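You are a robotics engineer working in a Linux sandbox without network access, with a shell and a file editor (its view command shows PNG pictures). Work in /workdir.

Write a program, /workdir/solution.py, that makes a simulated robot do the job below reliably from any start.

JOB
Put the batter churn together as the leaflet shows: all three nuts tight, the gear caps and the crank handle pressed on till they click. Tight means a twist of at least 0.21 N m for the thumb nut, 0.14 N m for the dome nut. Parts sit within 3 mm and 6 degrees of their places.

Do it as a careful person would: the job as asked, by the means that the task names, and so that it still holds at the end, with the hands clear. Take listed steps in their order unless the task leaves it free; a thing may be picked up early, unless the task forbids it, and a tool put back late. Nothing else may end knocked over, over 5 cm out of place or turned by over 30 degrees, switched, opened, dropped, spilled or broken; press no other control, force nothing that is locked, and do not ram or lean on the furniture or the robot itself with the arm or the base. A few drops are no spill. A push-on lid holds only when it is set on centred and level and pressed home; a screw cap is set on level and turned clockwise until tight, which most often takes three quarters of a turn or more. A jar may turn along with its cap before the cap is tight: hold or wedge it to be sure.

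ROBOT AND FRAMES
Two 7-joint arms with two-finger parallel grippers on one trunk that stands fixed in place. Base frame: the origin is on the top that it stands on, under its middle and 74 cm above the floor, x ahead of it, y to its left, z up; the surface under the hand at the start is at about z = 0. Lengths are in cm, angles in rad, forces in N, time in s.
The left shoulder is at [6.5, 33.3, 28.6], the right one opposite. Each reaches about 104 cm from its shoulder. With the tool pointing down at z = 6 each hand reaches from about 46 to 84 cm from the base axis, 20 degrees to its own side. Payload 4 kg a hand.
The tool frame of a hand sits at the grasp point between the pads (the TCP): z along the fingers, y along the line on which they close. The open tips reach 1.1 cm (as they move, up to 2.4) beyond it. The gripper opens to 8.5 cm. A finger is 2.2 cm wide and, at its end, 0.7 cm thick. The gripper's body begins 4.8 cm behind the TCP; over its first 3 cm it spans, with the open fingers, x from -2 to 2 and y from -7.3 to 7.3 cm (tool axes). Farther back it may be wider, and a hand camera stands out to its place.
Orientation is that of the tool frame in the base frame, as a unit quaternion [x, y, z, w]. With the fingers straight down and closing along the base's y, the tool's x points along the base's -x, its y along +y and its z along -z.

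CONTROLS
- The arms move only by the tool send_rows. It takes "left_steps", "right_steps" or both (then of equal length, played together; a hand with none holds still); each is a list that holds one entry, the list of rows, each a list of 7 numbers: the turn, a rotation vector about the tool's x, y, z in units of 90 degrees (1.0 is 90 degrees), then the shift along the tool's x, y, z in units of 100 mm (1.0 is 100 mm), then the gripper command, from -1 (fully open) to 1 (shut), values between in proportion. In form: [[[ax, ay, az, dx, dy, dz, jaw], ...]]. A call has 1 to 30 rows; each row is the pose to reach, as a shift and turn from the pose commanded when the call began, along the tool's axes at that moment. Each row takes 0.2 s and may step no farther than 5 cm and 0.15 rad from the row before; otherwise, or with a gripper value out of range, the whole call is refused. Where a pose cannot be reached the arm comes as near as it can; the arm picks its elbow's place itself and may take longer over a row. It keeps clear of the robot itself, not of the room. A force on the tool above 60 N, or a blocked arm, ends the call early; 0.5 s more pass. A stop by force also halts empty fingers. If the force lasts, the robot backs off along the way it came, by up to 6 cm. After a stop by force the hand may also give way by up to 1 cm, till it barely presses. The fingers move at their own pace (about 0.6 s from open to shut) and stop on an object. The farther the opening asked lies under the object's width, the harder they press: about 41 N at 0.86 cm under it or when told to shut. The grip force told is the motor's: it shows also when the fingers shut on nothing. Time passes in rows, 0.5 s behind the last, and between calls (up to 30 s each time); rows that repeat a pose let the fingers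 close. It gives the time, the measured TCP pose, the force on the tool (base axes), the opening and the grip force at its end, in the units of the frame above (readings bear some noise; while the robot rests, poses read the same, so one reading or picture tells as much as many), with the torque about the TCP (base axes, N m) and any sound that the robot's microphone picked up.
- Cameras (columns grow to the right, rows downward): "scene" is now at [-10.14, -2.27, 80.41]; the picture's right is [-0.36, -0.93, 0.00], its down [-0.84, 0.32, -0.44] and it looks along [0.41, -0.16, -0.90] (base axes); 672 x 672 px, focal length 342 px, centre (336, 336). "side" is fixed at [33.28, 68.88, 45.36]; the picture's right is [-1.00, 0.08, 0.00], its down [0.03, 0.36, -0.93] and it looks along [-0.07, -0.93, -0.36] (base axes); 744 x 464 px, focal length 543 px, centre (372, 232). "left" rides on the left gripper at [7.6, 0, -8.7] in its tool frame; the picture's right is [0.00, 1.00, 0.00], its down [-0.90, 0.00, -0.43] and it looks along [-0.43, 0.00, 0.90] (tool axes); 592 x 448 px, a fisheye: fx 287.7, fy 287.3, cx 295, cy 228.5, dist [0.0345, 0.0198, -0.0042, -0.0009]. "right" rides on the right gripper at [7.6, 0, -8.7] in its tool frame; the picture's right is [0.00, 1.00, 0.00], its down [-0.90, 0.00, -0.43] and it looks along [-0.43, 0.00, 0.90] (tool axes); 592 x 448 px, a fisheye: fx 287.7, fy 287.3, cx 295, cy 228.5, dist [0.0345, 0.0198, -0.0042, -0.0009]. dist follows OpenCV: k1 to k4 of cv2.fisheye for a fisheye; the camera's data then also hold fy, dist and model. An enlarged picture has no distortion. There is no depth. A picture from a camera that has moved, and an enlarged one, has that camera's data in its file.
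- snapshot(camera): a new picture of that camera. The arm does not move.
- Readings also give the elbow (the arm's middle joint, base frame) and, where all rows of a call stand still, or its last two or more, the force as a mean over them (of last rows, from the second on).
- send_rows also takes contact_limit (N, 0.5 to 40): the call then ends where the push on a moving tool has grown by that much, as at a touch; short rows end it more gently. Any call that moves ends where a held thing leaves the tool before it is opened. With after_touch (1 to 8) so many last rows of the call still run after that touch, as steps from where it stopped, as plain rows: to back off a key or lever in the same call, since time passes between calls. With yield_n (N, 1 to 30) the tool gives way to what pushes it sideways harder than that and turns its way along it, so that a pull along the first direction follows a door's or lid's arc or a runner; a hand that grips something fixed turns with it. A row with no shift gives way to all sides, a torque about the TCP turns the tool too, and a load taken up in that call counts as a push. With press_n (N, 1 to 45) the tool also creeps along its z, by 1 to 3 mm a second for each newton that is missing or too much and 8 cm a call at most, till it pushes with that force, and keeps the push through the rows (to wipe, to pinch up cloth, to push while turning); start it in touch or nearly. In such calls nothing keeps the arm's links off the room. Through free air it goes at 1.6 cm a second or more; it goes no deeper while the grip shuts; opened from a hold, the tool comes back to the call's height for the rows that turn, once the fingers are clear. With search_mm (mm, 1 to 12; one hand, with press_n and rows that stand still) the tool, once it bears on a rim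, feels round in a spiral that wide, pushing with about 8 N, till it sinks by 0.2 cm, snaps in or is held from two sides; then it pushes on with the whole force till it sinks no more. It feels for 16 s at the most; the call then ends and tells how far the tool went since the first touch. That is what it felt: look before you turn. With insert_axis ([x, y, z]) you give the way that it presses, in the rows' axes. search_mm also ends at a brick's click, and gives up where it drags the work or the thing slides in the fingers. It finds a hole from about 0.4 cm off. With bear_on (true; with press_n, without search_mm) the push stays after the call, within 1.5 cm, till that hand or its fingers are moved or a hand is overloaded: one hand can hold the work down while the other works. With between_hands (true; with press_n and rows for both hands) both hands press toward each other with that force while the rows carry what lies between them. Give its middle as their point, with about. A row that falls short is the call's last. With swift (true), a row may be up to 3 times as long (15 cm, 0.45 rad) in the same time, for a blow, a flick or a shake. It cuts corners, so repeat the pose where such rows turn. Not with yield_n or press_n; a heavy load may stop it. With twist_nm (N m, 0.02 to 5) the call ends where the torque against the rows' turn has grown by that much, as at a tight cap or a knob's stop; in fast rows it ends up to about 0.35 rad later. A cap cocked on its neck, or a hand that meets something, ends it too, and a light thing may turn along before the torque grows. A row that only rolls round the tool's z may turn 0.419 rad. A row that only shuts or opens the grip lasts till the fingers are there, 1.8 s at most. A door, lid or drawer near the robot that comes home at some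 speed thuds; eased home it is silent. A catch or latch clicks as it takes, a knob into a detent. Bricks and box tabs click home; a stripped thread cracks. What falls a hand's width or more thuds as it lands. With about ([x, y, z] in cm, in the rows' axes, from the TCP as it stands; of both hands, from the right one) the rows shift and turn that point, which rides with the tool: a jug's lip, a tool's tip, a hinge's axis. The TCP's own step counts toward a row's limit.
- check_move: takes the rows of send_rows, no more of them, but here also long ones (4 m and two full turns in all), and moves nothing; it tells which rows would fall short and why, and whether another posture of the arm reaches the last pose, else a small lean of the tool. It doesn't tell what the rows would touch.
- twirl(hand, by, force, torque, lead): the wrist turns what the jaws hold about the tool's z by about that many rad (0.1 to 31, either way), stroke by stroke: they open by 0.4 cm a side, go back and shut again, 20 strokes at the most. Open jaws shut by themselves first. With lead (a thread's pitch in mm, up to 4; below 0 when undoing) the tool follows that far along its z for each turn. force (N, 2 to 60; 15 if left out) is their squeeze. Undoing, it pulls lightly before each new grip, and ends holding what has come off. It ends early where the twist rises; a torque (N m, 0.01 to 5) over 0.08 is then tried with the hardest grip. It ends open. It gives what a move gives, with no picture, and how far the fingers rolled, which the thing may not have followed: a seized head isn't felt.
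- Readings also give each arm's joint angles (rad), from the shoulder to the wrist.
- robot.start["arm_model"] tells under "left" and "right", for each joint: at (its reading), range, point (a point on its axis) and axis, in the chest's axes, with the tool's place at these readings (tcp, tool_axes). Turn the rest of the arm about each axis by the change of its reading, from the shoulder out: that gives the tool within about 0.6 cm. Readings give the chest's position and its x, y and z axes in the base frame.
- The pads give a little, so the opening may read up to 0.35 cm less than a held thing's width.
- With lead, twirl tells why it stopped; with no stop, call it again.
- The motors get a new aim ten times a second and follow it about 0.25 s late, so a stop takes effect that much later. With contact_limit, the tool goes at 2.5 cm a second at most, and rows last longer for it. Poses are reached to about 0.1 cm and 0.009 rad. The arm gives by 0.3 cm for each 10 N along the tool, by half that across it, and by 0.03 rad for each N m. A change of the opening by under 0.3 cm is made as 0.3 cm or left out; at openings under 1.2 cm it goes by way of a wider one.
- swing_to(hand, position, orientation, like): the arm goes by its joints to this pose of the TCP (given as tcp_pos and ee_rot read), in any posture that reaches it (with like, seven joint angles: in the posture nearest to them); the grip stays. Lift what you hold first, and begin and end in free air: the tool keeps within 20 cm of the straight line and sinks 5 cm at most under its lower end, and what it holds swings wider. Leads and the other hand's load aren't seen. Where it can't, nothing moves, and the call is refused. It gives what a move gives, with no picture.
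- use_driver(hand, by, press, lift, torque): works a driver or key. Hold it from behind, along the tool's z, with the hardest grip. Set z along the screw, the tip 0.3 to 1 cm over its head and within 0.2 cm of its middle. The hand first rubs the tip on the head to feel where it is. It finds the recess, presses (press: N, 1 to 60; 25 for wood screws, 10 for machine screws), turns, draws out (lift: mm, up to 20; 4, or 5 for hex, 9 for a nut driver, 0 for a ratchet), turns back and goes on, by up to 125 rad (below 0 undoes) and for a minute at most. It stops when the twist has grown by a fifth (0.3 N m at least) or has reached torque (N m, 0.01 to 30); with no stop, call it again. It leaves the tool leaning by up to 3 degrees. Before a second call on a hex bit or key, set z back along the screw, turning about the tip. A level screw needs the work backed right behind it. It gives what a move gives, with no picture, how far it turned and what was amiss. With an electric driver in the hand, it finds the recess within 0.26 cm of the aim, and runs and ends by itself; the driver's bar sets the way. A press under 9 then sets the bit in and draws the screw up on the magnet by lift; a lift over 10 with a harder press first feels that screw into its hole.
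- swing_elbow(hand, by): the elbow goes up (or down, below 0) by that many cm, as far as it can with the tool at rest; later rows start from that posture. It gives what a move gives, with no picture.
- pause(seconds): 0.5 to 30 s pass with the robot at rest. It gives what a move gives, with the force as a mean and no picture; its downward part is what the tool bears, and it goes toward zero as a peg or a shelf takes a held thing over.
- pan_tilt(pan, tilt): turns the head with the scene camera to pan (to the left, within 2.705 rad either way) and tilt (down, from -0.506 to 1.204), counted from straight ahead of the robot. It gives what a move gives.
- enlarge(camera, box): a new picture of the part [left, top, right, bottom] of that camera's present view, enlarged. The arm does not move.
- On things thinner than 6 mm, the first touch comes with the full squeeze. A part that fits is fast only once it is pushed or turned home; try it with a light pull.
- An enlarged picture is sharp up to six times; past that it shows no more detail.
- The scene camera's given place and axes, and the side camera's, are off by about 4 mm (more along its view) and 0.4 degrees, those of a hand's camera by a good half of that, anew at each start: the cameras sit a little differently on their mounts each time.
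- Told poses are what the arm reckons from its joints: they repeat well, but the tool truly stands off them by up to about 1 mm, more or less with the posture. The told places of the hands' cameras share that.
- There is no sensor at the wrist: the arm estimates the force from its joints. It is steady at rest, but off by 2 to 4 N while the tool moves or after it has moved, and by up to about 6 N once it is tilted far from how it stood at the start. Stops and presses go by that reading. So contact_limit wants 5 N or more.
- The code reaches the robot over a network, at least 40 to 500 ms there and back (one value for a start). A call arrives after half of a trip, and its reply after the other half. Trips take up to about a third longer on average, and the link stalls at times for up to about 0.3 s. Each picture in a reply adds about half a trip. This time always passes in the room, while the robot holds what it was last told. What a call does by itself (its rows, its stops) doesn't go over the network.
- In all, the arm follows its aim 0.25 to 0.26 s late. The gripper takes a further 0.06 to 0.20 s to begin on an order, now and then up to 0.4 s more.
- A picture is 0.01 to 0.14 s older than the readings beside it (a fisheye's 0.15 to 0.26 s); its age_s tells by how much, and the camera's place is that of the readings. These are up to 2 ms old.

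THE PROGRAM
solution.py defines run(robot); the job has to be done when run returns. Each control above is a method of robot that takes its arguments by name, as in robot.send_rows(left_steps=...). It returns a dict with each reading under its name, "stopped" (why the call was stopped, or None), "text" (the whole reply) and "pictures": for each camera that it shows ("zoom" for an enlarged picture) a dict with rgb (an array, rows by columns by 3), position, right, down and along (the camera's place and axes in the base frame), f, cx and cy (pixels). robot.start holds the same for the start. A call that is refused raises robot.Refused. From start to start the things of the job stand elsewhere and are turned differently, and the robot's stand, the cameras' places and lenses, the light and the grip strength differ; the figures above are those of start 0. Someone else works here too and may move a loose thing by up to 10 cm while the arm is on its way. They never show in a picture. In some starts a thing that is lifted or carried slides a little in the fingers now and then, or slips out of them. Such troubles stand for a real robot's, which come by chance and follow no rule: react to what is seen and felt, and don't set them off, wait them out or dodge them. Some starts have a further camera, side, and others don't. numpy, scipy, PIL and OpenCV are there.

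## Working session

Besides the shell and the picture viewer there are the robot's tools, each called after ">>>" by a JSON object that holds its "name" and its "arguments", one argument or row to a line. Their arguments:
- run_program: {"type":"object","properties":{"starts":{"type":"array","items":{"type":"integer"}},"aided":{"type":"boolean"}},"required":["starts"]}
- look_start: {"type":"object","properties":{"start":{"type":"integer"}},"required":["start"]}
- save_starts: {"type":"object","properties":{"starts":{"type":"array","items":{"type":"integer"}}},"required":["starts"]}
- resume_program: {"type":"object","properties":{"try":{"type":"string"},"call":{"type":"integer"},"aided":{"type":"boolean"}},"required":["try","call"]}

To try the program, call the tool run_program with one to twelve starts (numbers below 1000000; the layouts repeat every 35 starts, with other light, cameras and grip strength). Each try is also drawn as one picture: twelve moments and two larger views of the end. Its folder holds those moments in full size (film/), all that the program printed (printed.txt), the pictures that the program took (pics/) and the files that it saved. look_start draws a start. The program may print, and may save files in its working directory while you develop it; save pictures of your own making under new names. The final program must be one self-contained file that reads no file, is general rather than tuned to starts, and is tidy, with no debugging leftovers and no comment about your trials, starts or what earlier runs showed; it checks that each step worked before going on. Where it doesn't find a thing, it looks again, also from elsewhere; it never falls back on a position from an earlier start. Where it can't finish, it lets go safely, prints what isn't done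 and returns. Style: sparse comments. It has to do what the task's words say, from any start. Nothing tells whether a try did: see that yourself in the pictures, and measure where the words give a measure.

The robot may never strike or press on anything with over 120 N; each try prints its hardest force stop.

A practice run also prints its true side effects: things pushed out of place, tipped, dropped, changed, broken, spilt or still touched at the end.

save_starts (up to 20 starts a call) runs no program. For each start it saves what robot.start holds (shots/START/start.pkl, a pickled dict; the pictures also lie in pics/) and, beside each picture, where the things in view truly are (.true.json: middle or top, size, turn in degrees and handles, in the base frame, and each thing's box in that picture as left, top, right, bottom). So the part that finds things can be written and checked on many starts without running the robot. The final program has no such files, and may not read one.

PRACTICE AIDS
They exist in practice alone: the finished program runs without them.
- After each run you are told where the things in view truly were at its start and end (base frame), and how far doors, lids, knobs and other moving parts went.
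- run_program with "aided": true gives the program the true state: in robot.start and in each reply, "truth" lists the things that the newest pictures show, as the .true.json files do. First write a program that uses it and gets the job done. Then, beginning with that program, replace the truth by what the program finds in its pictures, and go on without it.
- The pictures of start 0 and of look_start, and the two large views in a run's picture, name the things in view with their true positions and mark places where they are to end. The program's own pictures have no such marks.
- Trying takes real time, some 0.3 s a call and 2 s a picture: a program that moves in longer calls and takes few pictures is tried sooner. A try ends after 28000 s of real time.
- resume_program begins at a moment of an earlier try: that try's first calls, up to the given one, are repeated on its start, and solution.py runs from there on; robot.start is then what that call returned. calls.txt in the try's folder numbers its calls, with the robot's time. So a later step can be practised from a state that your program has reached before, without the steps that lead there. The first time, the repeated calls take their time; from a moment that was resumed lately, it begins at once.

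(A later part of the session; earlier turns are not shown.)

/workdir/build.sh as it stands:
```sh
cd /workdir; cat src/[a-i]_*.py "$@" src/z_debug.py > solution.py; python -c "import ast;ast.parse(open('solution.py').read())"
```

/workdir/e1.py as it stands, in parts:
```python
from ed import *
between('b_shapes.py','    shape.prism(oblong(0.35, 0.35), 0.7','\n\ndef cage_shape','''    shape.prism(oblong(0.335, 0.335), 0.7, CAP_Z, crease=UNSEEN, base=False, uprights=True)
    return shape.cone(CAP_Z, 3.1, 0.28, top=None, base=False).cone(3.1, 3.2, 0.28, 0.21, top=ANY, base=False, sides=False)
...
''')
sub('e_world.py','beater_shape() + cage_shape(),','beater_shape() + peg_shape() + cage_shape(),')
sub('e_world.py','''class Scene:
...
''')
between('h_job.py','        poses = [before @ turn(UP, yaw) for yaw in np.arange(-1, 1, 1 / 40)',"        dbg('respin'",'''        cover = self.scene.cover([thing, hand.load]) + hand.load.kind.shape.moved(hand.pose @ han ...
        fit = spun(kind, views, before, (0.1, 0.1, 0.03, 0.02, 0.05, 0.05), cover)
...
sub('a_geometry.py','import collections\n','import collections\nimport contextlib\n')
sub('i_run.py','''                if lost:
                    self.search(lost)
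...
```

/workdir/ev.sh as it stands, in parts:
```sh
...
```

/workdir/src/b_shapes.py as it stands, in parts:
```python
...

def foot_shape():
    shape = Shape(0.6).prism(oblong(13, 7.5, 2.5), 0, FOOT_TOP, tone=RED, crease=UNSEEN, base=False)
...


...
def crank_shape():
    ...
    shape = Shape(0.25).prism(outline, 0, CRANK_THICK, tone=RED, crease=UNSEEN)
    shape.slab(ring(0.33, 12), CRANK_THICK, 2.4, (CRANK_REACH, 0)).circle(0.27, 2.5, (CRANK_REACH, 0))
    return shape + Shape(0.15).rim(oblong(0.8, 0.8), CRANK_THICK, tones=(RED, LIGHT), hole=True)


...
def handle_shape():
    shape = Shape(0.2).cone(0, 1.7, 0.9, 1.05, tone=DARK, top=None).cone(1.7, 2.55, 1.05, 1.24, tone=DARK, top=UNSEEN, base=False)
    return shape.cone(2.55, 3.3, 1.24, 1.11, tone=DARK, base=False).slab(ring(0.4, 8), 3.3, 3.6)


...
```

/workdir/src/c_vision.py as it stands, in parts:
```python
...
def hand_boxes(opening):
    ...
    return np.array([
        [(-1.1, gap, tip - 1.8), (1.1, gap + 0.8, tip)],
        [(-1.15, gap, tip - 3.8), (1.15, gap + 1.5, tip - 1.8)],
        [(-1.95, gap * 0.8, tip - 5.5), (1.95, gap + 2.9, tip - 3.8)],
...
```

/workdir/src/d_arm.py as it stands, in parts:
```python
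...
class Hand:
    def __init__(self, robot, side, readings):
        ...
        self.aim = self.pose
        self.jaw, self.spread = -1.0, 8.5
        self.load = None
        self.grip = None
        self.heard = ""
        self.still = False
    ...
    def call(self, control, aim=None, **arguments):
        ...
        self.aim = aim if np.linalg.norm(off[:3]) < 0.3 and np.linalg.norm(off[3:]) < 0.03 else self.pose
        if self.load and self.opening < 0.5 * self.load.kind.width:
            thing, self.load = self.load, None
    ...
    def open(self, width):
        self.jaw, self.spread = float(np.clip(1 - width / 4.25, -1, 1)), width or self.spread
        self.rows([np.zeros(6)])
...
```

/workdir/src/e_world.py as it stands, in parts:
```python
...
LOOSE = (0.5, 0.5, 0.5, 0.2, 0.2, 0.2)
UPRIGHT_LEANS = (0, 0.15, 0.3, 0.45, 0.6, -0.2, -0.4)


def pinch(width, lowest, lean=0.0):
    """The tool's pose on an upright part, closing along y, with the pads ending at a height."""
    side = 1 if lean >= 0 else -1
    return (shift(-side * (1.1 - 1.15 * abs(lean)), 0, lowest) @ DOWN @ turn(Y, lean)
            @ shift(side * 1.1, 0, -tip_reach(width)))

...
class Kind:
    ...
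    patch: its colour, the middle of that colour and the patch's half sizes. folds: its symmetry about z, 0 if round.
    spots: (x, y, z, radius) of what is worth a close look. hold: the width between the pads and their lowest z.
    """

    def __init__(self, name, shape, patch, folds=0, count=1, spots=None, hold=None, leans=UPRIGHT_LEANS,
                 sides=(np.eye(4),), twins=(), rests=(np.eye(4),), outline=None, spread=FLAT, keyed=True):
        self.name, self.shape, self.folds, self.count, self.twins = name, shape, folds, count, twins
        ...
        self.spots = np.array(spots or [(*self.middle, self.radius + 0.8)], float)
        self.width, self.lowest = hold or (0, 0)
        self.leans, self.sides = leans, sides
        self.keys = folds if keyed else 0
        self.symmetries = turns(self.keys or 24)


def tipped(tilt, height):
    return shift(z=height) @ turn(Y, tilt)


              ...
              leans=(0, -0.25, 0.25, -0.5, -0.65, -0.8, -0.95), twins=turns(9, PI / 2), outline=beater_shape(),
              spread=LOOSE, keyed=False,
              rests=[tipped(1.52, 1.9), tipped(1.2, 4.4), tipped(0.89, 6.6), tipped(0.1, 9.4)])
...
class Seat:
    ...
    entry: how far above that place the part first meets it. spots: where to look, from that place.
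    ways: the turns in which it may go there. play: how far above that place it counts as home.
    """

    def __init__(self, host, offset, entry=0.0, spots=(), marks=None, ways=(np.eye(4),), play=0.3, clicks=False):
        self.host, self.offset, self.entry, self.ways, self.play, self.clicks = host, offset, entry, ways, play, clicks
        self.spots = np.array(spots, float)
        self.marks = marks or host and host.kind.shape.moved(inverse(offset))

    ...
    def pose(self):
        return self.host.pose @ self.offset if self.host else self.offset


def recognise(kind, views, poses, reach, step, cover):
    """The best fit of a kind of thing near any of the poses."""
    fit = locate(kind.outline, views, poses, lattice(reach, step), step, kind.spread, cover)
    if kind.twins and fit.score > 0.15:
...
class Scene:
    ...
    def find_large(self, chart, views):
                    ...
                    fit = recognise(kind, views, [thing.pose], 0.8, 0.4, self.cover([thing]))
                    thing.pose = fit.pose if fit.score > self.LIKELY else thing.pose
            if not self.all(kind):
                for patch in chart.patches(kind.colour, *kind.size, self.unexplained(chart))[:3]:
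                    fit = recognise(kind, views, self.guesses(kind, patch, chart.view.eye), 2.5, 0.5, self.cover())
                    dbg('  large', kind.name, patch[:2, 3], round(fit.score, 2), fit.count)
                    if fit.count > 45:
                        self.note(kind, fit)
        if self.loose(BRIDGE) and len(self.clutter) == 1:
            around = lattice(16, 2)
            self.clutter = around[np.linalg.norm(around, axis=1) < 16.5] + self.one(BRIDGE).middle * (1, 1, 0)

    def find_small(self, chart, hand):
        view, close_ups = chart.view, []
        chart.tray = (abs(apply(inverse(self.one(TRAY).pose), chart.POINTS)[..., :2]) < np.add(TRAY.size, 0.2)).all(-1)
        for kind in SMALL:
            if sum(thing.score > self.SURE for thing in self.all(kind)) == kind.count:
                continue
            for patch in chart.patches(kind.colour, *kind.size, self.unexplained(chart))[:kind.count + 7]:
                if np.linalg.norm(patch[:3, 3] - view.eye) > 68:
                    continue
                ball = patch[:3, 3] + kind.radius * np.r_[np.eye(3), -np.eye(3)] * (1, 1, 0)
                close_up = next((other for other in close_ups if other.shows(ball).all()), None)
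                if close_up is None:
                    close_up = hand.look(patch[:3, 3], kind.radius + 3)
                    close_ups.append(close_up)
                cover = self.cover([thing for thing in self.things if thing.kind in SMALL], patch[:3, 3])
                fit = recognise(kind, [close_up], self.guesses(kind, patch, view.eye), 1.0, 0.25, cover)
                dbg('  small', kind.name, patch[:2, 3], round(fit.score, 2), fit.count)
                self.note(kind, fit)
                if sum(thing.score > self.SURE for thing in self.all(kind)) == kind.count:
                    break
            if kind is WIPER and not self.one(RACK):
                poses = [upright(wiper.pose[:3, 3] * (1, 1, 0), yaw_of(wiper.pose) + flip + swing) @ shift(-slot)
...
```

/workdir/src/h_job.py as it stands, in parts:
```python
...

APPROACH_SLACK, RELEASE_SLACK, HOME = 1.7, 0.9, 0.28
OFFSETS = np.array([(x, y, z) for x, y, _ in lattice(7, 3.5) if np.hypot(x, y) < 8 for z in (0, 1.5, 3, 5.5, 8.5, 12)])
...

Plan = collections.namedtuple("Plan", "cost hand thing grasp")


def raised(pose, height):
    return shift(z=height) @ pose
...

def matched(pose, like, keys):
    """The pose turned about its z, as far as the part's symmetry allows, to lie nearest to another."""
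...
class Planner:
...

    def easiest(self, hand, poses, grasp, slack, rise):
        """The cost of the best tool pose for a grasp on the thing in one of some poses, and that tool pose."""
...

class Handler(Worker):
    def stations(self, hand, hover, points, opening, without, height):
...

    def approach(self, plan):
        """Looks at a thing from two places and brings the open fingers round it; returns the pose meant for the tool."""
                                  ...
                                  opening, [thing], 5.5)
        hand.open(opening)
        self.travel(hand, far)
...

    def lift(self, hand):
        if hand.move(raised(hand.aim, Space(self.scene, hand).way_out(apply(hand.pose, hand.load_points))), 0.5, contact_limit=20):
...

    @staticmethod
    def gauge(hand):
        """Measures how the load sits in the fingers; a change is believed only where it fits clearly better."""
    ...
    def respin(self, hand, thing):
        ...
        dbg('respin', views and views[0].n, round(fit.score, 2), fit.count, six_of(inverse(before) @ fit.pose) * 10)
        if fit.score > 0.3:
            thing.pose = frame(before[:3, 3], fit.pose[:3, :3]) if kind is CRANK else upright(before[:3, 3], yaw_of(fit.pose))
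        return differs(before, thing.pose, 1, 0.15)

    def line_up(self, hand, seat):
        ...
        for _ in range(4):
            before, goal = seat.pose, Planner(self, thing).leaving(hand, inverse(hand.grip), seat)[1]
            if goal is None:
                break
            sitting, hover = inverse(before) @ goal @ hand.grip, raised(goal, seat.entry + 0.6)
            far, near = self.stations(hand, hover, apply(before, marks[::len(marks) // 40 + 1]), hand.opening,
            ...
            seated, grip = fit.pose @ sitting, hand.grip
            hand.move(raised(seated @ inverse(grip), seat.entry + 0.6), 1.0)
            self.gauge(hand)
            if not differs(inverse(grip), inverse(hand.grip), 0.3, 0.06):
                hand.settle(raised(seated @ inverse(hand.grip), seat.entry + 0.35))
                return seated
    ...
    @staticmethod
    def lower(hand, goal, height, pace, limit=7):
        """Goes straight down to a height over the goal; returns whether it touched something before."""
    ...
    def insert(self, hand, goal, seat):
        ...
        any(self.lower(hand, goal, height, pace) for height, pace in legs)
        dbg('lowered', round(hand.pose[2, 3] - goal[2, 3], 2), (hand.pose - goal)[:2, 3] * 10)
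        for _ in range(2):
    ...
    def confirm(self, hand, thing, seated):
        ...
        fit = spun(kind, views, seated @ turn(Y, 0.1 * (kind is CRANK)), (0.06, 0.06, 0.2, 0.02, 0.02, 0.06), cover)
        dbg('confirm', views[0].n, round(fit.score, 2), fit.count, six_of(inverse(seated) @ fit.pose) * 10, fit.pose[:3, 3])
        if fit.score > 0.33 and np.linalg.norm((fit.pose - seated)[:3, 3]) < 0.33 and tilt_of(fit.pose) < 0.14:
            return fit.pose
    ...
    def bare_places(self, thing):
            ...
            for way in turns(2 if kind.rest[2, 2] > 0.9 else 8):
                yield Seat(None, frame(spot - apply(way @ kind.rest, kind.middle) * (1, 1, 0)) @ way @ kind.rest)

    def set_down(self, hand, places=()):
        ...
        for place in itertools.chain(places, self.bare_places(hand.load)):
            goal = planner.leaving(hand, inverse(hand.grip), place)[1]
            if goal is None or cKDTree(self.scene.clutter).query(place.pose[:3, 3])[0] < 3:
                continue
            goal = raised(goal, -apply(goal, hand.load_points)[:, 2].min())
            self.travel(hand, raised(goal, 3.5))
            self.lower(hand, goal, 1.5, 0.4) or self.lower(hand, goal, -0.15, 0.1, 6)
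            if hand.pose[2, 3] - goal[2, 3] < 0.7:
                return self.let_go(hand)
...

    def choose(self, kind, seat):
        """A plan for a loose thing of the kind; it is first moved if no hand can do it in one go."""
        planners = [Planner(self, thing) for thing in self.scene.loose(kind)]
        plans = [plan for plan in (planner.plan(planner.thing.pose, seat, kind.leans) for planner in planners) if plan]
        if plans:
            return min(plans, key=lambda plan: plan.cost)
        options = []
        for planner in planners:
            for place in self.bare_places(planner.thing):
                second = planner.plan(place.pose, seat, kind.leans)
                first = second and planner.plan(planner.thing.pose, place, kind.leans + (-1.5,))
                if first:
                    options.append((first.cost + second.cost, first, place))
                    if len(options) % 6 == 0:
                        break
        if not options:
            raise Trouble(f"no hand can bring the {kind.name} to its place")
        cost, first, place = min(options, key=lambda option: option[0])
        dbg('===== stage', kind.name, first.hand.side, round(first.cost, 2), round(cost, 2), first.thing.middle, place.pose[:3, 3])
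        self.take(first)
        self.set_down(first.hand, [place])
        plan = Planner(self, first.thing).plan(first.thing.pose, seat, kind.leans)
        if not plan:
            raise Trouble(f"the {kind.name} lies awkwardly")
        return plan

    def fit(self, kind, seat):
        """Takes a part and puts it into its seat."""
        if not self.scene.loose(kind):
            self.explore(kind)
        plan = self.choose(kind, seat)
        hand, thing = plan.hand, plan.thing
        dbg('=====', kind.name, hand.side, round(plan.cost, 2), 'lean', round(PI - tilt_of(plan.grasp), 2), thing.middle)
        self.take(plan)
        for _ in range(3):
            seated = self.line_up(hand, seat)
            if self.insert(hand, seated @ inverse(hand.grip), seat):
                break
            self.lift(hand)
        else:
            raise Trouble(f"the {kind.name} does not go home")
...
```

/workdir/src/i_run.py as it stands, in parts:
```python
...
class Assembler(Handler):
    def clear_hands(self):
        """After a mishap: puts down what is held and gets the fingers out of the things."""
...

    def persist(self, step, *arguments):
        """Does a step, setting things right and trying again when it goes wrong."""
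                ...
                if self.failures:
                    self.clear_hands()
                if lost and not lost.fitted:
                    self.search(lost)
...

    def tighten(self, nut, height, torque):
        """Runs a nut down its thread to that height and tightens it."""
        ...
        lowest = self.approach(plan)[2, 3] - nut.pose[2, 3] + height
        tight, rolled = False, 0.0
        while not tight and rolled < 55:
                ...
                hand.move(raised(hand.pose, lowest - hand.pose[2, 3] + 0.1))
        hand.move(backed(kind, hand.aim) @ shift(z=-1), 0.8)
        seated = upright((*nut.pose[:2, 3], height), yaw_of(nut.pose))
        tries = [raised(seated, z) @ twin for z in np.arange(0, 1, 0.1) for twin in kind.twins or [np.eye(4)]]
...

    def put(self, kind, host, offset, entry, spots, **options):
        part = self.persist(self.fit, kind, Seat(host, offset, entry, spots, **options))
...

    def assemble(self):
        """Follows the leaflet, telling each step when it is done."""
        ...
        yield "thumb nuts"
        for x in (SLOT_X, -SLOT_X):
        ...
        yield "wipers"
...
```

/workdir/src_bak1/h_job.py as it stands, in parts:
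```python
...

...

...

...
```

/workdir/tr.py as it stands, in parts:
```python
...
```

View /workdir/pics/m.png

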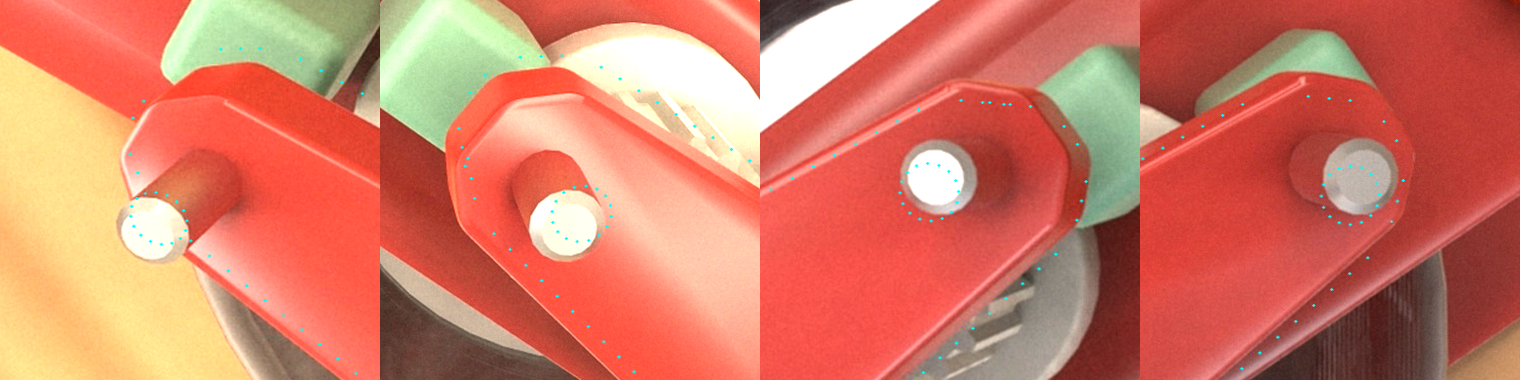

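```bash
cd /workdir && grep '^seat' runs/022_start0/log.txt | tail -1; grep 'crank' runs/022_start0/truth.txt | tail -3; cat > h1.py <<'E'
exec(open('lib.py').read())
ims=[]
def tip(r,r2,dz): return Shape(0.07).circle(r, 1.4-dz, tones=(PALE, PALE)).circle(r2, 1.4, tones=(PALE, ANY))
n0=int([l for l in open('runs/022_start0/log.txt') if l.startswith('seat')][-1].split()[1])
D=[]
for run,ns,yaw in (('022_start5',(229,230),112),('022_start5',(234,235),119),('022_start8',(225,226),-97),('022_start8',(217,218),-97),('022_start0',(n0,n0+1),None)):
    w=offline(run+'/ck_tight1d.pkl'); c=w.scene.one(CRANK)
    pose=upright(c.pose[:3,3]+(0,0,.05),np.radians(yaw) if yaw else yaw_of(c.pose))@turn(Y,.07)@shift(CRANK_REACH,0,CRANK_THICK)
    D.append(([V(run,n) for n in ns],pose,c.pose))
for a in ((.35,.27,.1),(.35,.28,.07),(.34,.27,.08),(.36,.28,.1)):
    m=tip(*a); o=[]
    for vs,pose,c in D:
        f=locate(m,vs,[pose],lattice(.42,.06,np.eye(3)),.06,(.3,.3,.3,.002,.002,.002)); l=apply(inverse(c),f.pose[:3,3])
        o.append(f'{f.score:.2f} r{np.hypot(*l[:2]):.2f} z{l[2]:.2f} y{np.degrees(np.arctan2(*(f.pose-c)[1::-1,3])):.1f}')
        if a[1]==.27 and a[0]==.35: ims+=[crop(v,m+CRANK.shape.moved(shift(-CRANK_REACH,0,-CRANK_THICK)),f.pose,1.5,250,at=apply(f.pose,(0,0,.8)),gain=1.3) for v in vs]
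    print(a,o)
save(ims,5)
E
python h1.py
```

```text
seat 224 0.58 103 [ 0.12 -0.35 -0.68  0.    0.   -0.02]
725 crank handle [27.7, -10.4, 17.9] 14.0 5
726 crank arm [27.1, -13.7, 16.6] 81.0 4
726 crank handle [27.6, -10.5, 18.1] 14.0 4
(0.35, 0.27, 0.1) ['0.63 r5.82 z0.77 y113.8', '0.59 r5.80 z0.83 y120.9', '0.56 r5.98 z0.82 y-96.2', '0.68 r5.97 z0.78 y-96.5', '0.63 r5.84 z0.78 y82.0']
(0.35, 0.28, 0.07) ['0.58 r5.82 z0.76 y113.8', '0.55 r5.80 z0.81 y120.9', '0.50 r5.99 z0.79 y-96.2', '0.60 r5.97 z0.75 y-96.5', '0.58 r5.84 z0.75 y82.0']
(0.34, 0.27, 0.08) ['0.60 r5.81 z0.73 y114.0', '0.55 r5.80 z0.80 y120.9', '0.49 r5.98 z0.82 y-96.2', '0.53 r5.96 z0.76 y-96.5', '0.49 r5.85 z0.77 y82.0']
(0.36, 0.28, 0.1) ['0.49 r5.83 z0.78 y113.8', '0.42 r5.80 z0.78 y121.0', '0.47 r5.99 z0.81 y-96.3', '0.57 r5.97 z0.77 y-96.4', '0.50 r5.83 z0.76 y82.0']
```

View /workdir/pics/m.png

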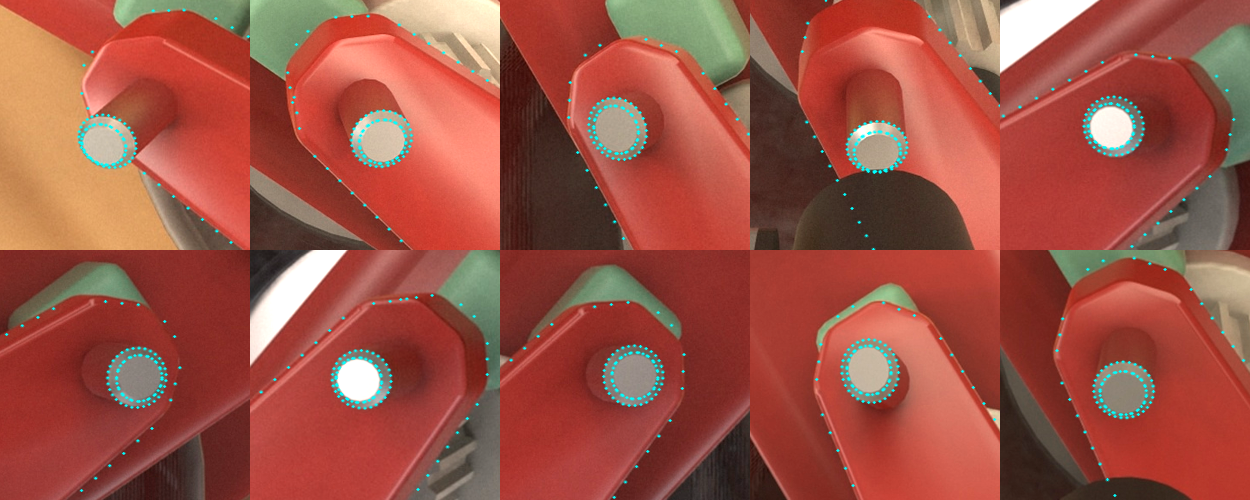

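```bash
cd /workdir && python - <<'E'
from ed import *
# shapes
sub('b_shapes.py','''def foot_shape():''','''def crank_pin_shape():
    return Shape(0.07).circle(0.35, 1.3, tones=(PALE, PALE)).circle(0.27, 1.4, tones=(PALE, ANY))


def foot_shape():''')
sub('b_shapes.py','''    return shape.cone(2.55, 3.3, 1.24, 1.11, tone=DARK, base=False).slab''','''    return shape.cone(2.55, 3.3, 1.24, 1.11, tone=DARK, top=UNSEEN, base=False).slab''')
sub('b_shapes.py','''.circle(0.27, 2.5, (CRANK_REACH, 0))''','''.circle(0.35, 2.4, (CRANK_REACH, 0), tones=(ANY, PALE))''')
sub('c_vision.py','''        [(-1.1, gap, tip - 1.8), (1.1, gap + 0.8, tip)],
        [(-1.15, gap, tip - 3.8), (1.15, gap + 1.5, tip - 1.8)],''','''        [(-1.1, gap, tip - 1.5), (1.1, gap + 0.85, tip)],
        [(-1.15, gap, tip - 3.8), (1.15, gap + 1.5, tip - 1.5)],''')
# kinds
sub('e_world.py','''UPRIGHT_LEANS = (0, 0.15, 0.3, 0.45, 0.6, -0.2, -0.4)
''','''UPRIGHT_LEANS = (0, 0.15, 0.3, 0.45, 0.6, -0.2, -0.4)
STEEP_LEANS = (0.75, 0.9, 1.1, 1.5, -0.6, -0.8, -1.1, -1.5)

Grasp = collections.namedtuple("Grasp", "pose width lean")
''')
sub('e_world.py','''    return (shift(-side * (1.1 - 1.15 * abs(lean)), 0, lowest) @ DOWN @ turn(Y, lean)
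            @ shift(side * 1.1, 0, -tip_reach(width)))''','''    corner = shift(-side * (1.1 - 1.15 * abs(lean)), 0, lowest) @ DOWN @ turn(Y, lean)
    return corner @ shift(side * 1.1, 0, -tip_reach(width))''')
sub('e_world.py','''hold: the width between the pads and their lowest z.
    """''','''hold: the width between the pads and their lowest z.
    other_holds: holds that serve only to move it about on the table.
    """''')
sub('e_world.py','''spread=FLAT, keyed=True):''','''spread=FLAT, keyed=True, other_holds=()):''')
sub('e_world.py','''        self.width, self.lowest = hold or (0, 0)
        self.leans, self.sides = leans, sides
''','''        self.hold, self.sides = hold, sides
        if hold:
            self.usual, self.steep = self.grasps(leans), self.grasps(STEEP_LEANS)
            self.spare = [grasp for other in other_holds for grasp in self.grasps((-1.57, 1.57, -1.2, 1.2, -1.9, 1.9), other)]
''')
sub('e_world.py','''        self.symmetries = turns(self.keys or 24)
''','''        self.symmetries = turns(self.keys or 24)

    def grasps(self, leans, hold=None):
        width, lowest = hold or self.hold
        return [Grasp(side @ pinch(width, lowest, lean), width, lean) for lean in leans for side in self.sides]
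''')
sub('e_world.py','''              spread=LOOSE, keyed=False,''','''              spread=LOOSE, keyed=False, other_holds=((3.8, -0.75), (2.45, -7.3)),''')
sub('e_world.py','''how far above that place it counts as home.
    """''','''how far above that place it counts as home.
    sag: how it settles once it is let go.
    """''')
sub('e_world.py','''ways=(np.eye(4),), play=0.3, clicks=False):
''','''ways=(np.eye(4),), play=0.3, clicks=False,
                 sag=np.eye(4)):
''')
sub('e_world.py','''        self.spots = np.array(spots, float)
        self.marks''','''        self.spots, self.sag, self.part = np.array(spots, float), sag, None
        self.marks''')
sub('e_world.py','''        return self.host.pose @ self.offset if self.host else self.offset
''','''        return self.host.pose @ self.offset if self.host else self.offset

    @property
    def axis(self):
        return self.pose[:3, 2] if self.host else UP
''')
# hand
sub('d_arm.py','''        self.jaw, self.spread = -1.0, 8.5
        self.load = None
        self.grip = None
''','''        self.jaw, self.span = -1.0, 0.0
        self.load = self.grip = self.way_back = None
''')
sub('d_arm.py','0.5 * self.load.kind.width','0.5 * self.span')
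sub('d_arm.py','''        self.jaw, self.spread = float(np.clip(1 - width / 4.25, -1, 1)), width or self.spread''','''        self.jaw = float(np.clip(1 - width / 4.25, -1, 1))''')
# job
between('h_job.py','APPROACH_SLACK, RELEASE','OFFSETS','APPROACH_SLACK, HOME = 1.7, 0.28\n')
between('h_job.py','def raised(','def matched','''def raised(pose, height, axis=UP):
    return frame(height * axis) @ pose


def released(width):
    return max(width + 0.65, 1.25)


def backed(kind, pose, tool):
    """The tool drawn back till its fingers are off a part."""
    points = apply(inverse(tool) @ pose, kind.shape.cloud)
    return tool @ shift(z=points[(abs(points[:, :2]) < (1.3, 3)).all(1), 2].min(initial=1.5) - 3.0)


''')
between('h_job.py','    def easiest(','class Handler','''    def easiest(self, hand, poses, grasp, opening, rise):
        """The cost of the best tool pose for a grasp on the thing in one of some poses, and that tool pose."""
        key = hand.side, poses[0].tobytes(), grasp.tobytes(), opening
        if key in self.known:
            return self.known[key]
        space, options, best = self.spaces[hand], [], (np.inf, None)
        for pose, twin in itertools.product(poses, self.kind.symmetries):
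            tool = pose @ twin @ grasp
            joints = hand.linkage.solve(tool, 0.35) if tool[2, 2] < -0.25 else None
            if joints is not None:
                lean = PI - tilt_of(tool)
                cost = 1.2 * lean + 0.6 * lean ** 2 + 3 * tool[2, 1] ** 2 + 0.12 * joints[6] ** 2 + 0.1 * joints[4] ** 2
                options.append((cost + self.chance(), tool, joints, pose))
        for cost, tool, joints, pose in sorted(options, key=lambda option: option[0]):
            if cost >= best[0]:
                break
            gap = space.gap(joints, opening, tool)
            if gap > 0.1:
                gap = min(gap, space.reach(backed(self.kind, pose, tool), opening)[1], space.reach(raised(tool, rise), opening)[1])
            cost += 3 * max(0, 1.0 - gap) ** 2 + 12 * max(0, 0.4 - gap)
            if gap > 0.1 and cost < best[0]:
                best = cost, tool
        self.known[key] = best
        return best

    def leaving(self, hand, seat, grasp, width):
        return self.easiest(hand, [seat.pose @ way for way in seat.ways], grasp, released(width), seat.entry + 3)

    def plan(self, pose, seat, grasps):
        """The best way to take the thing from a pose to a seat (or just to grip it), if there is one."""
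        kind, best = self.kind, None
        level = pose if kind.keys or tilt_of(pose) < 0.3 or tilt_of(pose) > 2.9 else along(pose[:3, 3], pose[:3, 2], UP)
        rise = next(iter(self.spaces.values())).way_out(apply(pose, kind.shape.cloud))
        for grasp, hand in itertools.product(grasps, self.spaces):
            if best and seat and seat.host and best.cost < 1.2 * abs(grasp.lean) * (1 + pose[2, 2]):
                continue
            cost, tool = self.easiest(hand, [level], grasp.pose, grasp.width + APPROACH_SLACK, rise)
            if tool is not None:
                cost += 0.5 * (grasp.lean < 0) + (self.leaving(hand, seat, grasp.pose, grasp.width)[0] if seat else 0)
                if cost < (best.cost if best else np.inf):
                    best = Plan(cost, hand, self.thing, inverse(pose) @ tool, grasp.width)
        return best


''')
sub('h_job.py','"cost hand thing grasp")','"cost hand thing grasp width")')
between('h_job.py','    def approach(','        hand.open(opening)','''    def sight(self, plan):
        """Looks at a thing from two places on the way to it, and notes its pose."""
        hand, thing, kind = plan.hand, plan.thing, plan.thing.kind
        expected, opening = thing.pose, plan.width + APPROACH_SLACK
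        self.park(hand.other)
        far, near = self.stations(hand, backed(kind, expected, expected @ plan.grasp), apply(expected, kind.outline.edges[::4, 0]),
                                  opening, [thing], 5.5)
''')
between('h_job.py','''        thing.pose = fit.pose
        tool = matched''','    def lift(','''        thing.pose = fit.pose
        return matched(fit.pose, expected, kind.keys) @ plan.grasp

    @staticmethod
    def enclose(plan, tool):
        """Brings the open fingers round a thing."""
        hand, thing = plan.hand, plan.thing
        hand.move(backed(thing.kind, thing.pose, tool))
        hand.way_back = hand.aim, plan.width + APPROACH_SLACK
        if hand.move(tool, 0.4, contact_limit=9):
            raise Trouble(f"the fingers met something at the {thing.kind.name}")

    @staticmethod
    def back_off(hand):
        (pose, opening), hand.way_back = hand.way_back, None
        if hand.opening < opening - 0.3:
            hand.open(opening)
        hand.move(pose @ shift(z=-1), 0.8)

    def take(self, plan):
        hand, thing, tool = plan.hand, plan.thing, self.sight(plan)
        self.enclose(plan, tool)
        hand.open(0)
        dbg('grip', hand.opening)
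        if not max(0.5 * plan.width, plan.width - 0.45) < hand.opening < plan.width + 0.45:
            raise Trouble(f"the {thing.kind.name} is not rightly in the fingers")
        hand.load, hand.span, hand.way_back = thing, plan.width, None
        hand.grip = shift(y=-(inverse(hand.pose) @ tool)[1, 3]) @ inverse(hand.pose) @ thing.pose
        self.lift(hand)
        self.gauge(hand)

''')
between('h_job.py','''        if fit.score > 0.3:
            thing.pose = frame(before''','        return differs(before, thing.pose, 1','''        if fit.score > 0.3 and fit.count > 35:
            thing.pose = frame(before[:3, 3], (turn(UP, yaw_of(fit.pose) - yaw_of(before)) @ before)[:3, :3])
''')
sub('h_job.py','''Planner(self, thing).leaving(hand, inverse(hand.grip), seat)[1]''','''Planner(self, thing).leaving(hand, seat, inverse(hand.grip), hand.span)[1]''')
sub('h_job.py','raised(goal, seat.entry + 0.6)','raised(goal, seat.entry + 0.6, seat.axis)')
sub('h_job.py','raised(seated @ inverse(grip), seat.entry + 0.6)','raised(seated @ inverse(grip), seat.entry + 0.6, seat.axis)')
sub('h_job.py','raised(seated @ inverse(hand.grip), seat.entry + 0.35)','raised(seated @ inverse(hand.grip), seat.entry + 0.35, seat.axis)')
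between('h_job.py','    def lower(','        dbg(\'lowered','''    def lower(hand, goal, height, pace, axis=UP, limit=7):
        """Goes straight down to a height over the goal; returns whether it touched something before."""
        return hand.pose[2, 3] > goal[2, 3] + height + 0.05 and hand.move(raised(goal, height, axis), pace, contact_limit=limit)

    def insert(self, hand, goal, seat):
        """Lowers the load into its seat, feeling for the way in if it is held up; returns whether it is home."""
        hand.heard, down = "", (-seat.axis @ goal[:3, :3]).tolist()
        legs = [(seat.entry - 1.2, 0.09), (1.5, 0.35)] * (seat.entry > 3) + [(-0.3, 0.09)]
        any(self.lower(hand, goal, height, pace, seat.axis) for height, pace in legs)
''')
between('h_job.py','''    @staticmethod
    def let_go(''','        dbg(\'confirm','''    def let_go(self, hand):
        thing, hand.load = hand.load, None
        thing.pose = hand.pose @ hand.grip
        hand.way_back = backed(thing.kind, thing.pose, hand.aim), released(hand.span)
        self.back_off(hand)

    def confirm(self, hand, thing, seated):
        """Looks whether a part sits as meant; if not, notes how it does sit."""
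        kind, cover = thing.kind, self.scene.cover([thing], thing.middle)
        views = hand.inspect(seated, kind.spots)
        fit = spun(kind, views, seated, (0.06, 0.06, 0.2, 0.02, 0.02, 0.06), cover)
''')
sub('h_job.py','''and tilt_of(fit.pose) < 0.14:''','''and tilt_of(inverse(seated) @ fit.pose) < 0.1:''')
sub('h_job.py','''                yield Seat(None, frame(spot - apply(way @ kind.rest, kind.middle) * (1, 1, 0)) @ way @ kind.rest)
''','''                points = apply(way @ kind.rest, kind.shape.cloud)
                yield Seat(None, frame(spot - (*points.mean(0)[:2], points[:, 2].min())) @ way @ kind.rest)
''')
sub('h_job.py','''            goal = planner.leaving(hand, inverse(hand.grip), place)[1]
            if goal is None or cKDTree(self.scene.clutter).query(place.pose[:3, 3])[0] < 3:
                continue
            goal = raised(goal, -apply(goal, hand.load_points)[:, 2].min())
            self.travel(hand, raised(goal, 3.5))
            self.lower(hand, goal, 1.5, 0.4) or self.lower(hand, goal, -0.15, 0.1, 6)
''','''            goal = planner.leaving(hand, place, inverse(hand.grip), hand.span)[1]
            if goal is None or cKDTree(self.scene.clutter).query(place.pose[:3, 3])[0] < 3:
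                continue
            self.travel(hand, raised(goal, 3.5))
            self.lower(hand, goal, 1.5, 0.4) or self.lower(hand, goal, -0.15, 0.1, limit=6)
''')
between('h_job.py','    def choose(','','''    def choose(self, kind, seat):
        """A plan for a loose thing of the kind; it is first moved if no hand can do it in one go."""
        planners = [Planner(self, thing) for thing in self.scene.loose(kind)]
        for grasps in (kind.usual, kind.steep):
            plans = [planner.plan(planner.thing.pose, seat, grasps) for planner in planners]
            plans = [plan for plan in plans if plan and plan.cost < 9]
            if plans:
                return min(plans, key=lambda plan: plan.cost)
        options, grasps = [], kind.usual + kind.steep + kind.spare
        for planner in planners:
            for place in self.bare_places(planner.thing) if planner.plan(planner.thing.pose, None, grasps) else ():
                second = planner.plan(place.pose, seat, kind.usual)
                first = second and planner.plan(planner.thing.pose, place, grasps)
                if first:
                    options.append((first.cost + second.cost, first, place))
                    if len(options) % 6 == 0:
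                        break
        if not options:
            raise Lost(planners[self.failures % len(planners)].thing, "seems to lie where no hand can take it")
        cost, first, place = min(options, key=lambda option: option[0])
        dbg('===== stage', kind.name, first.hand.side, round(first.cost, 2), round(cost, 2), first.width, first.thing.middle, place.pose[:3, 3])
        self.take(first)
        self.set_down(first.hand, [place])
        plan = Planner(self, first.thing).plan(first.thing.pose, seat, kind.usual)
        if not plan:
            raise Trouble(f"the {kind.name} lies awkwardly")
        return plan

    def fit(self, kind, seat):
        """Takes a part, unless a hand holds one already, and puts it into its seat."""
        hand = next((hand for hand in self.hands if hand.load), None)
        if not hand:
            if not self.scene.loose(kind):
                self.explore(kind)
            plan = self.choose(kind, seat)
            dbg('=====', kind.name, plan.hand.side, round(plan.cost, 2), 'lean', round(PI - tilt_of(plan.grasp), 2), plan.thing.middle)
            hand = plan.hand
            self.take(plan)
        thing = hand.load
        for _ in range(3):
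            seated = self.line_up(hand, seat)
            if self.insert(hand, seated @ inverse(hand.grip), seat):
                break
            self.lift(hand)
        else:
            raise Trouble(f"the {kind.name} does not go home")
        self.let_go(hand)
        found = seated if seat.clicks else self.confirm(hand, thing, seated @ seat.sag)
        thing.pose = upright((*(found if kind is BRIDGE else seat.pose)[:2, 3], seat.pose[2, 3]), yaw_of(found)) @ seat.sag
        thing.fitted, thing.score, seat.part = True, 1.0, thing
        return thing
''')
between('i_run.py','    def clear_hands(','    def persist','''    def clear_hands(self, keep=False):
        """After a mishap: gets the fingers out of the things, and puts down what is held unless it is to be kept."""
        for hand in self.hands:
            if hand.way_back:
                self.back_off(hand)
            if hand.load:
                self.lift(hand)
                if not keep:
                    self.set_down(hand)

''')
sub('i_run.py','''                    self.clear_hands()
                if lost''','''                    self.clear_hands(keep=self.failures % 3 > 0 and not lost)
                if lost''')
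between('i_run.py','    def tighten(','        tight, rolled = False','''    def grip_plan(self, part, grasps):
        plan = Planner(self, part).plan(part.pose, None, grasps)
        if not plan:
            raise Trouble(f"no hand reaches the {part.kind.name}")
        dbg('===== at', part.kind.name, plan.hand.side, round(plan.cost, 2))
        return plan

    def square_up(self, wiper, seat):
        """Sees that a wiper stands square in its slot; shutting the fingers on it sets it right."""
        for _ in range(3):
            plan = self.grip_plan(wiper, WIPER.usual)
            self.sight(plan)
            squared = matched(seat.pose, wiper.pose, 2)
            askew, wiper.pose = abs(yaw_of(inverse(squared) @ wiper.pose)), squared
            dbg('askew', round(askew, 3))
            if askew < 0.06:
                return
            self.enclose(plan, squared @ plan.grasp)
            plan.hand.open(plan.width - 0.4)
            self.back_off(plan.hand)
        raise Trouble("a wiper stays askew")

    def tighten(self, nut, height, torque):
        """Runs a nut down its thread to that height and tightens it."""
        kind, place = nut.kind, nut.pose
        plan = self.grip_plan(nut, kind.grasps((0,)))
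        hand, tool = plan.hand, self.sight(plan)
        self.enclose(plan, tool)
        lowest = tool[2, 3] - nut.pose[2, 3] + height
''')
sub('i_run.py','''        hand.move(backed(kind, hand.aim) @ shift(z=-1), 0.8)
''','''        hand.way_back = raised(hand.aim, 2.5), 0
        self.back_off(hand)
''')
between('i_run.py','    def put(','    def assemble','''    def fasten(self, kind, seat, height, torque):
        nut = seat.part or self.fit(kind, seat)
        try:
            self.tighten(nut, height, torque)
        except Lost as lost:
            if lost.thing is nut:
                nut.fitted, seat.part = False, None
            raise

    def put(self, kind, host, offset, entry, spots, **options):
        part = self.persist(self.fit, kind, Seat(host, offset, entry, spots, **options))
        checkpoint(self, kind.name.replace(' ', '') + str(sum(t.fitted for t in self.scene.all(kind))))
        return part

    def screw_on(self, kind, bridge, x, z, thread, marks, torque):
        seat = Seat(bridge, shift(x, 0, z + thread), 0.35, [(0, 0, -0.2, 1.8)], marks.moved(shift(z=-thread)), play=0.17)
        self.persist(self.fasten, kind, seat, bridge.pose[2, 3] + z, torque)
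        checkpoint(self, 'tight' + str(sum(t.fitted for t in self.scene.all(kind))) + kind.name[0])

''')
sub('i_run.py','''        for x in (SLOT_X, -SLOT_X):
            self.put(WIPER, bridge, shift(x, 0, 0.1), 7.3, [(0, 0, 0, 3)])
''','''        slots = [shift(x, 0, 0.1) for x in (SLOT_X + 0.04, -SLOT_X - 0.04)]
        wipers = [self.put(WIPER, bridge, slot, 7.3, [(0, 0, 0, 3)]) for slot in slots]
''')
sub('i_run.py','''        yield "gear caps"
''','''        for wiper, slot in zip(wipers, slots):
            self.persist(self.square_up, wiper, Seat(bridge, slot))
        yield "gear caps"
''')
sub('i_run.py','''2.1, [(0, 0, 0.5, 3.2)], ways=lengthwise)''','''2.1, [(0, 0, 0.5, 3.2)], ways=lengthwise,
                         sag=shift(z=0.08) @ turn(Y, 0.07))''')
sub('i_run.py','''[(0, 0, 0.7, 2.0)], clicks=True)''','''[(0, 0, 1.2, 1.6)], marks=crank_pin_shape(), clicks=True)''')
sub('z_debug.py','''or u.get('held'))),None)''','''or u.get('held')) and u is min(old,key=lambda o:np.linalg.norm(apply(h.pose@h.grip,h.load.kind.middle)-o['centre'])-50*o.get('held',0))),None)''')
E
grep -n 'kind.width\|\.lowest\|\.leans\|spread\b' src/[dg-i]_*.py | grep -v 'kind.spread\|spread =' | cut -c1-140; sh build.sh
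```

```text
src/g_robot.py:129:            values = solve(misses, values, spread, weight, softness, 6)[0]
src/h_job.py:205:        fit = Fit(shape, [view], foot.pose, spread, 0.5)
src/h_job.py:209:            other = locate(shape, [view], poses, lattice(4, 0.5), 0.5, spread, keep=8)
```

```bash
cd /workdir && grep -n 'small beater\|^vantage\|TRUTH-MISS\| R beater' runs/022_start6/log.txt | cut -c1-150 | head -24; W=150 sh ev.sh 022_start6 | grep -v SLIDE | tail -14; grep -B6 'no free way' runs/022_start8/log.txt | sed 's/  */ /g' | cut -c1-110
```

```text
32:  small beater [59.1 60.8] 0.1 153
33:  small beater [ 6.6 60.8] 0.13 113
34:  small beater [38.1 72.5] 0.08 390
35:  small beater [51.6 27.8] 0.09 416
36:vantage 1 missing ['wiper', 'crank arm', 'thumb nut', 'large gear', 'small gear', 'crank handle', 'gear cap', 'dome nut', 'beater'] doubtful []
48:  small beater [ 11.1 -20.5] 0.65 193
49:  small beater [52.8 29. ] 0.12 307
50:  small beater [45.  33.8] 0.15 124
51:  small beater [ 57.6 -27.7] 0.29 187
52:vantage 2 missing ['wiper', 'crank handle', 'beater'] doubtful []
58:  small beater [ 58.2 -24.7] 0.58 344
59:vantage 3 missing [] doubtful []
91: R beater [  8.8 -19.    1.4] 0.65 err [-0.09 -0.63 -0.19] tilt 84/84 yaw 54/64.0
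94:TRUTH-MISS beater [ 56.1 -27.1   3.4] 0.58 err [-0.07  0.15  1.79] tilt 75/85 yaw 130/-40.0
TROUBLE no hand can bring the beater to its place
TROUBLE no hand can bring the beater to its place
 #363 t1077 r send_ 10r j0.62 {'contact_limit': 15} [46.66, -2.35, 22.11] F [1.1, -1.6, -2.5] w 1.59 0.1 STOP row 10 (right hand): the arm was blocked
TROUBLE no hand can bring the beater to its place
 #364 t1095 r send_ 1r j0.62 [46.65, -2.35, 22.12] F [1.0, -1.6, -2.4] w 1.59 0.0 the right forearm leant on something, up to 10 N | hardest press of 
 #365 t1098 r send_ 10r j0.62 {'contact_limit': 15} [45.34, -2.6, 22.24] F [-1.3, -1.5, -3.5] w 1.59 0.1 STOP row 2 (right hand): the arm was blocked 
TROUBLE no hand can bring the beater to its place
 #367 t1119 r send_ 10r j0.62 {'contact_limit': 15} [45.01, -3.12, 23.24] F [0.4, -2.0, -3.3] w 1.59 0.0 STOP row 6 (right hand): the arm was blocked 
TROUBLE no hand can bring the beater to its place
TROUBLE no hand can bring the beater to its place
TROUBLE no hand can bring the beater to its place
 #373 t1181 r send_ 10r j0.62 {'contact_limit': 15} [46.39, -3.64, 24.35] F [-1.6, -1.5, -2.6] w 1.59 0.1 right hand out of reach, approached as far a
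 #374 t1185 r swing [42.0, -33.08, 30.01] F [0.6, -0.9, 0.0] w 1.59 0.1 the right forearm leant on something, up to 34 N | hardest press of base, trun
real 1254 cpu 209 calls 375 pics 131
 #22 t51 l swing [15.01, 56.33, 35.0] F [-0.5, 0.2, 0.4] w 8.51 0.0 
 #23 t56 r swing [29.41, -21.68, 30.01] F [0.8, -1.2, 1.5] w 8.51 0.1 
 #24 t61 r swing [40.63, -29.75, 37.52] F [2.0, 0.7, -0.4] w 8.51 0.1 
 #25 t63 r swing [30.0, -30.04, 33.98] F [2.6, 0.4, 0.9] w 8.51 0.1 
 small wiper [ 43.8 -15.1] 0.6 69
vantage 3 missing [] doubtful []
TROUBLE there is no free way for the arm
 #29 t69 r send_ 1r j-1.00 [30.03, -30.02, 33.98] F [2.5, 0.2, 0.7] w 8.51 0.0 
 #30 t72 r send_ 9r j-1.00 {'contact_limit': 15} [28.88, -30.01, 38.4] F [0.8, -1.4, -0.8] w 8.51 0.0 
TROUBLE there is no free way for the arm
```

```bash
cd /workdir && cat > p1.py <<'E'
exec(open('lib.py').read())
import time
class Stop(Exception): pass
def dbg(*a): print(*a)
def take(s,p): print('take',p.hand.side,round(p.cost,2),p.width,round(PI-tilt_of(p.grasp),2)); raise Stop
Handler.take=take
for run,kind in (('022_start2',BRIDGE),('022_start4',BEATER)):
    w=offline(run+'/ck_end.pkl'); foot=w.scene.one(FOOT); br=w.scene.one(BRIDGE)
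    seat=Seat(foot, shift(z=BRIDGE_TOP), 2.3) if kind is BRIDGE else Seat(br,shift(BEATER_X),8.85)
    for rep in range(kind.count):
        t=time.time()
        try: p=w.choose(kind,seat); print('direct',p.hand.side,p.cost,PI-tilt_of(p.grasp))
        except Stop: pass
        except Trouble as e: print(e)
        print('time',round(time.time()-t,1))
        if kind is BEATER: w.scene.things.remove(w.scene.all(BEATER)[1-rep] if rep==0 else w.scene.all(BEATER)[0])
E
python p1.py
```

```text
direct right 2.3875284230017204 0.5999999999999996
time 1.0
===== stage beater right 1.31 4.49 3.8 [ 60.24 -21.8    1.66] [ 62.67 -26.68   1.9 ]
take right 1.31 3.8 1.57
time 6.9
===== stage beater right 0.89 4.89 2.45 [48.43 22.68  1.3 ] [44.54 20.99  1.9 ]
take right 0.89 2.45 1.57
time 3.4
```

```bash
cd /workdir && grep -n '#35[89] \|#36[0-3] \|#37[3-5] ' runs/022_start6/log.txt | sed 's/  */ /g' | cut -c1-260; cat > p3.py <<'E'
exec(open('p2.py').read().split("if __name__")[0])
w=offline('022_start6/ck_beater1.pkl'); h=w.right; S=Space(w.scene,h)
print(w.scene.walls,w.scene.one(LEAFLET).pose[:3,3],h.pose[:3,:].round(2),h.joints,h.readings['right_elbow'])
for d in (0,2,4.5,6):
    t=h.pose@shift(z=-d); j=h.linkage.solve(t); print(d,why(S,t,1.6),j is not None and h.linkage.forward(j)[1:])
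E
python p3.py; ls runs/022_start6/film
```

```text
361: #360 t1051 r send_ 1r j0.62 [39.95, -0.06, 17.0] F [-0.9, -2.7, -2.8] w 1.59 0.1 
362: #361 t1054 r send_ 10r j0.62 {'contact_limit': 15} [43.5, -1.24, 19.55] F [-1.8, -1.8, -2.3] w 1.59 0.0 
364: #362 t1074 r send_ 1r j0.62 [43.48, -1.22, 19.57] F [-1.8, -1.8, -2.3] w 1.59 0.2 
365: #363 t1077 r send_ 10r j0.62 {'contact_limit': 15} [46.66, -2.35, 22.11] F [1.1, -1.6, -2.5] w 1.59 0.1 STOP row 10 (right hand): the arm was blocked (forearm on something outside); the commanded pose is now the measured one the right forearm leant on som
380: #373 t1181 r send_ 10r j0.62 {'contact_limit': 15} [46.39, -3.64, 24.35] F [-1.6, -1.5, -2.6] w 1.59 0.1 right hand out of reach, approached as far as the arm can: row 2 (row 2: joint 6 at its end (1 is at the shoulder); short by 0.4 cm and 0.017 rad) | t
381: #374 t1185 r swing [42.0, -33.08, 30.01] F [0.6, -0.9, 0.0] w 1.59 0.1 the right forearm leant on something, up to 34 N | hardest press of base, trunk or arm so far: 52 N | stops so far: 3
382: #375 t1188 r swing [28.49, -43.91, 35.04] F [1.9, -0.8, 0.0] w 1.59 0.0 hardest press of base, trunk or arm so far: 52 N | stops so far: 3
(np.float64(74.52516630849401), np.float64(-59.50000000000027)) [53.53 -2.24  0.02] [[ 0.55 -0.31 -0.78 39.95]
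 [-0.18 -0.95  0.25 -0.06]
 [-0.82  0.01 -0.57 17.  ]] [ 0.41  1.03  0.    1.06 -0.59  1.83 -0.64] [39.29, -19.09, 50.29]
0 things0:1.3 (array([ 39.04, -18.6 ,  50.28]), array([64.11, -7.68, 34.78]))
2 things0:2.5 (array([ 39.59, -19.02,  49.71]), array([65.67, -8.17, 35.93]))
4.5 ik False
6 ik False
00_0s.png
01_30s.png
02_71s.png
03_104s.png
04_151s.png
05_191s.png
06_272s.png
07_339s.png
08_590s.png
09_817s.png
10_1074s.png
11_1188s.png
```

```bash
cd /workdir && grep -A8 'no free way' runs/022_start8/log.txt | tail -7 | sed 's/  */ /g' | cut -c1-110; cat > p3.py <<'E'
exec(open('p2.py').read().split("if __name__")[0])
w=offline('022_start8/ck_calib.pkl'); h=w.right
w.left.readings['left_joint angles']=w.left.linkage.solve(w.parking(w.left))
S=Space(w.scene,h); print(w.scene.walls)
foot, base = w.scene.one(FOOT), h.linkage.shoulder * (1, 1, 0)
out = foot.pose[:3, 3] - base; place = base + unit(out) * np.clip(np.linalg.norm(out), 26, 58) + 25 * UP
b=np.arctan2(out[1], out[0])
a=upright((30,-30,34),0)@DOWN@turn(Y,.25); g=upright(place,b-2.2)@DOWN
print(why(S,a,8.5),why(S,g,8.5),place)
ja,jg=h.linkage.solve(a),h.linkage.solve(g); print(ja,jg)
print([why(S,h.linkage.forward(ja+(jg-ja)*k)[0],8.5) for k in np.linspace(0,1,9)])
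print([why(S,p,8.5) for p in S.waypoints(ja,jg,None)])
E
python p3.py
```

```text
 #32 t76 r send_ 10r j-1.00 {'contact_limit': 15} [27.77, -29.97, 42.72] F [1.7, 1.6, -1.0] w 8.51 0.1 
 #33 t78 r swing [30.38, -25.51, 47.97] F [-0.4, -0.8, 0.2] w 8.51 0.1 
 #34 t82 r swing [28.42, -4.79, 37.95] F [1.7, -0.5, 2.0] w 8.51 0.1 
 #35 t86 r swing [27.19, 14.18, 24.76] F [0.7, 0.0, -0.1] w 8.51 0.0 
 #40 t93 r swing [27.17, 14.19, 24.8] F [2.7, 0.7, 1.2] w 8.51 0.0 
 #45 t100 r swing [27.14, 14.15, 24.84] F [0.9, 0.1, 1.1] w 8.51 0.0 
 #50 t108 r swing [27.15, 14.17, 24.82] F [0.9, 0.3, -0.1] w 8.51 0.1 
(np.float64(68.7202680764521), np.float64(-43.60000000000042))
lroom0:1.2 lroom0:6.8 [27.05 14.31 25.  ]
[ 0.18 -0.35 -0.    2.05  0.05  1.19 -0.19] [ 1.15  0.54 -0.    1.31 -0.    1.29 -2.2 ]
['lroom0:1.2', 'lroom0:0.8', 'lroom0:1.6', 'lroom0:3.4', 'lroom0:4.2', 'lroom0:4.7', 'lroom0:5.3', 'lroom0:6.0', 'lroom0:6.8']
['lroom0:1.1', 'lroom0:1.1', 'lroom0:1.1', 'lroom0:1.1', 'lroom0:1.8', 'lroom0:0.6', 'lroom0:2.8', 'lroom0:6.6', 'lroom0:6.6', 'lroom0:6.6', 'lroom0:5.4', 'lroom0:5.2', 'lroom0:5.6', 'lroom0:5.3', 'room:-19.9', 'room:-19.9', 'room:-27.8', 'room:-27.8', 'room:-11.2', 'room:-11.2', 'room:-15.6', 'room:-15.6', 'room:0.3', 'room:0.3', 'room:0.3', 'lroom1:-4.3', 'lroom0:2.1', 'lroom0:1.5', 'lroom1:3.2', 'lroom1:-0.7', 'lroom0:0.7', 'lroom0:-0.4', 'lroom0:4.5', 'lroom0:4.3']
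```

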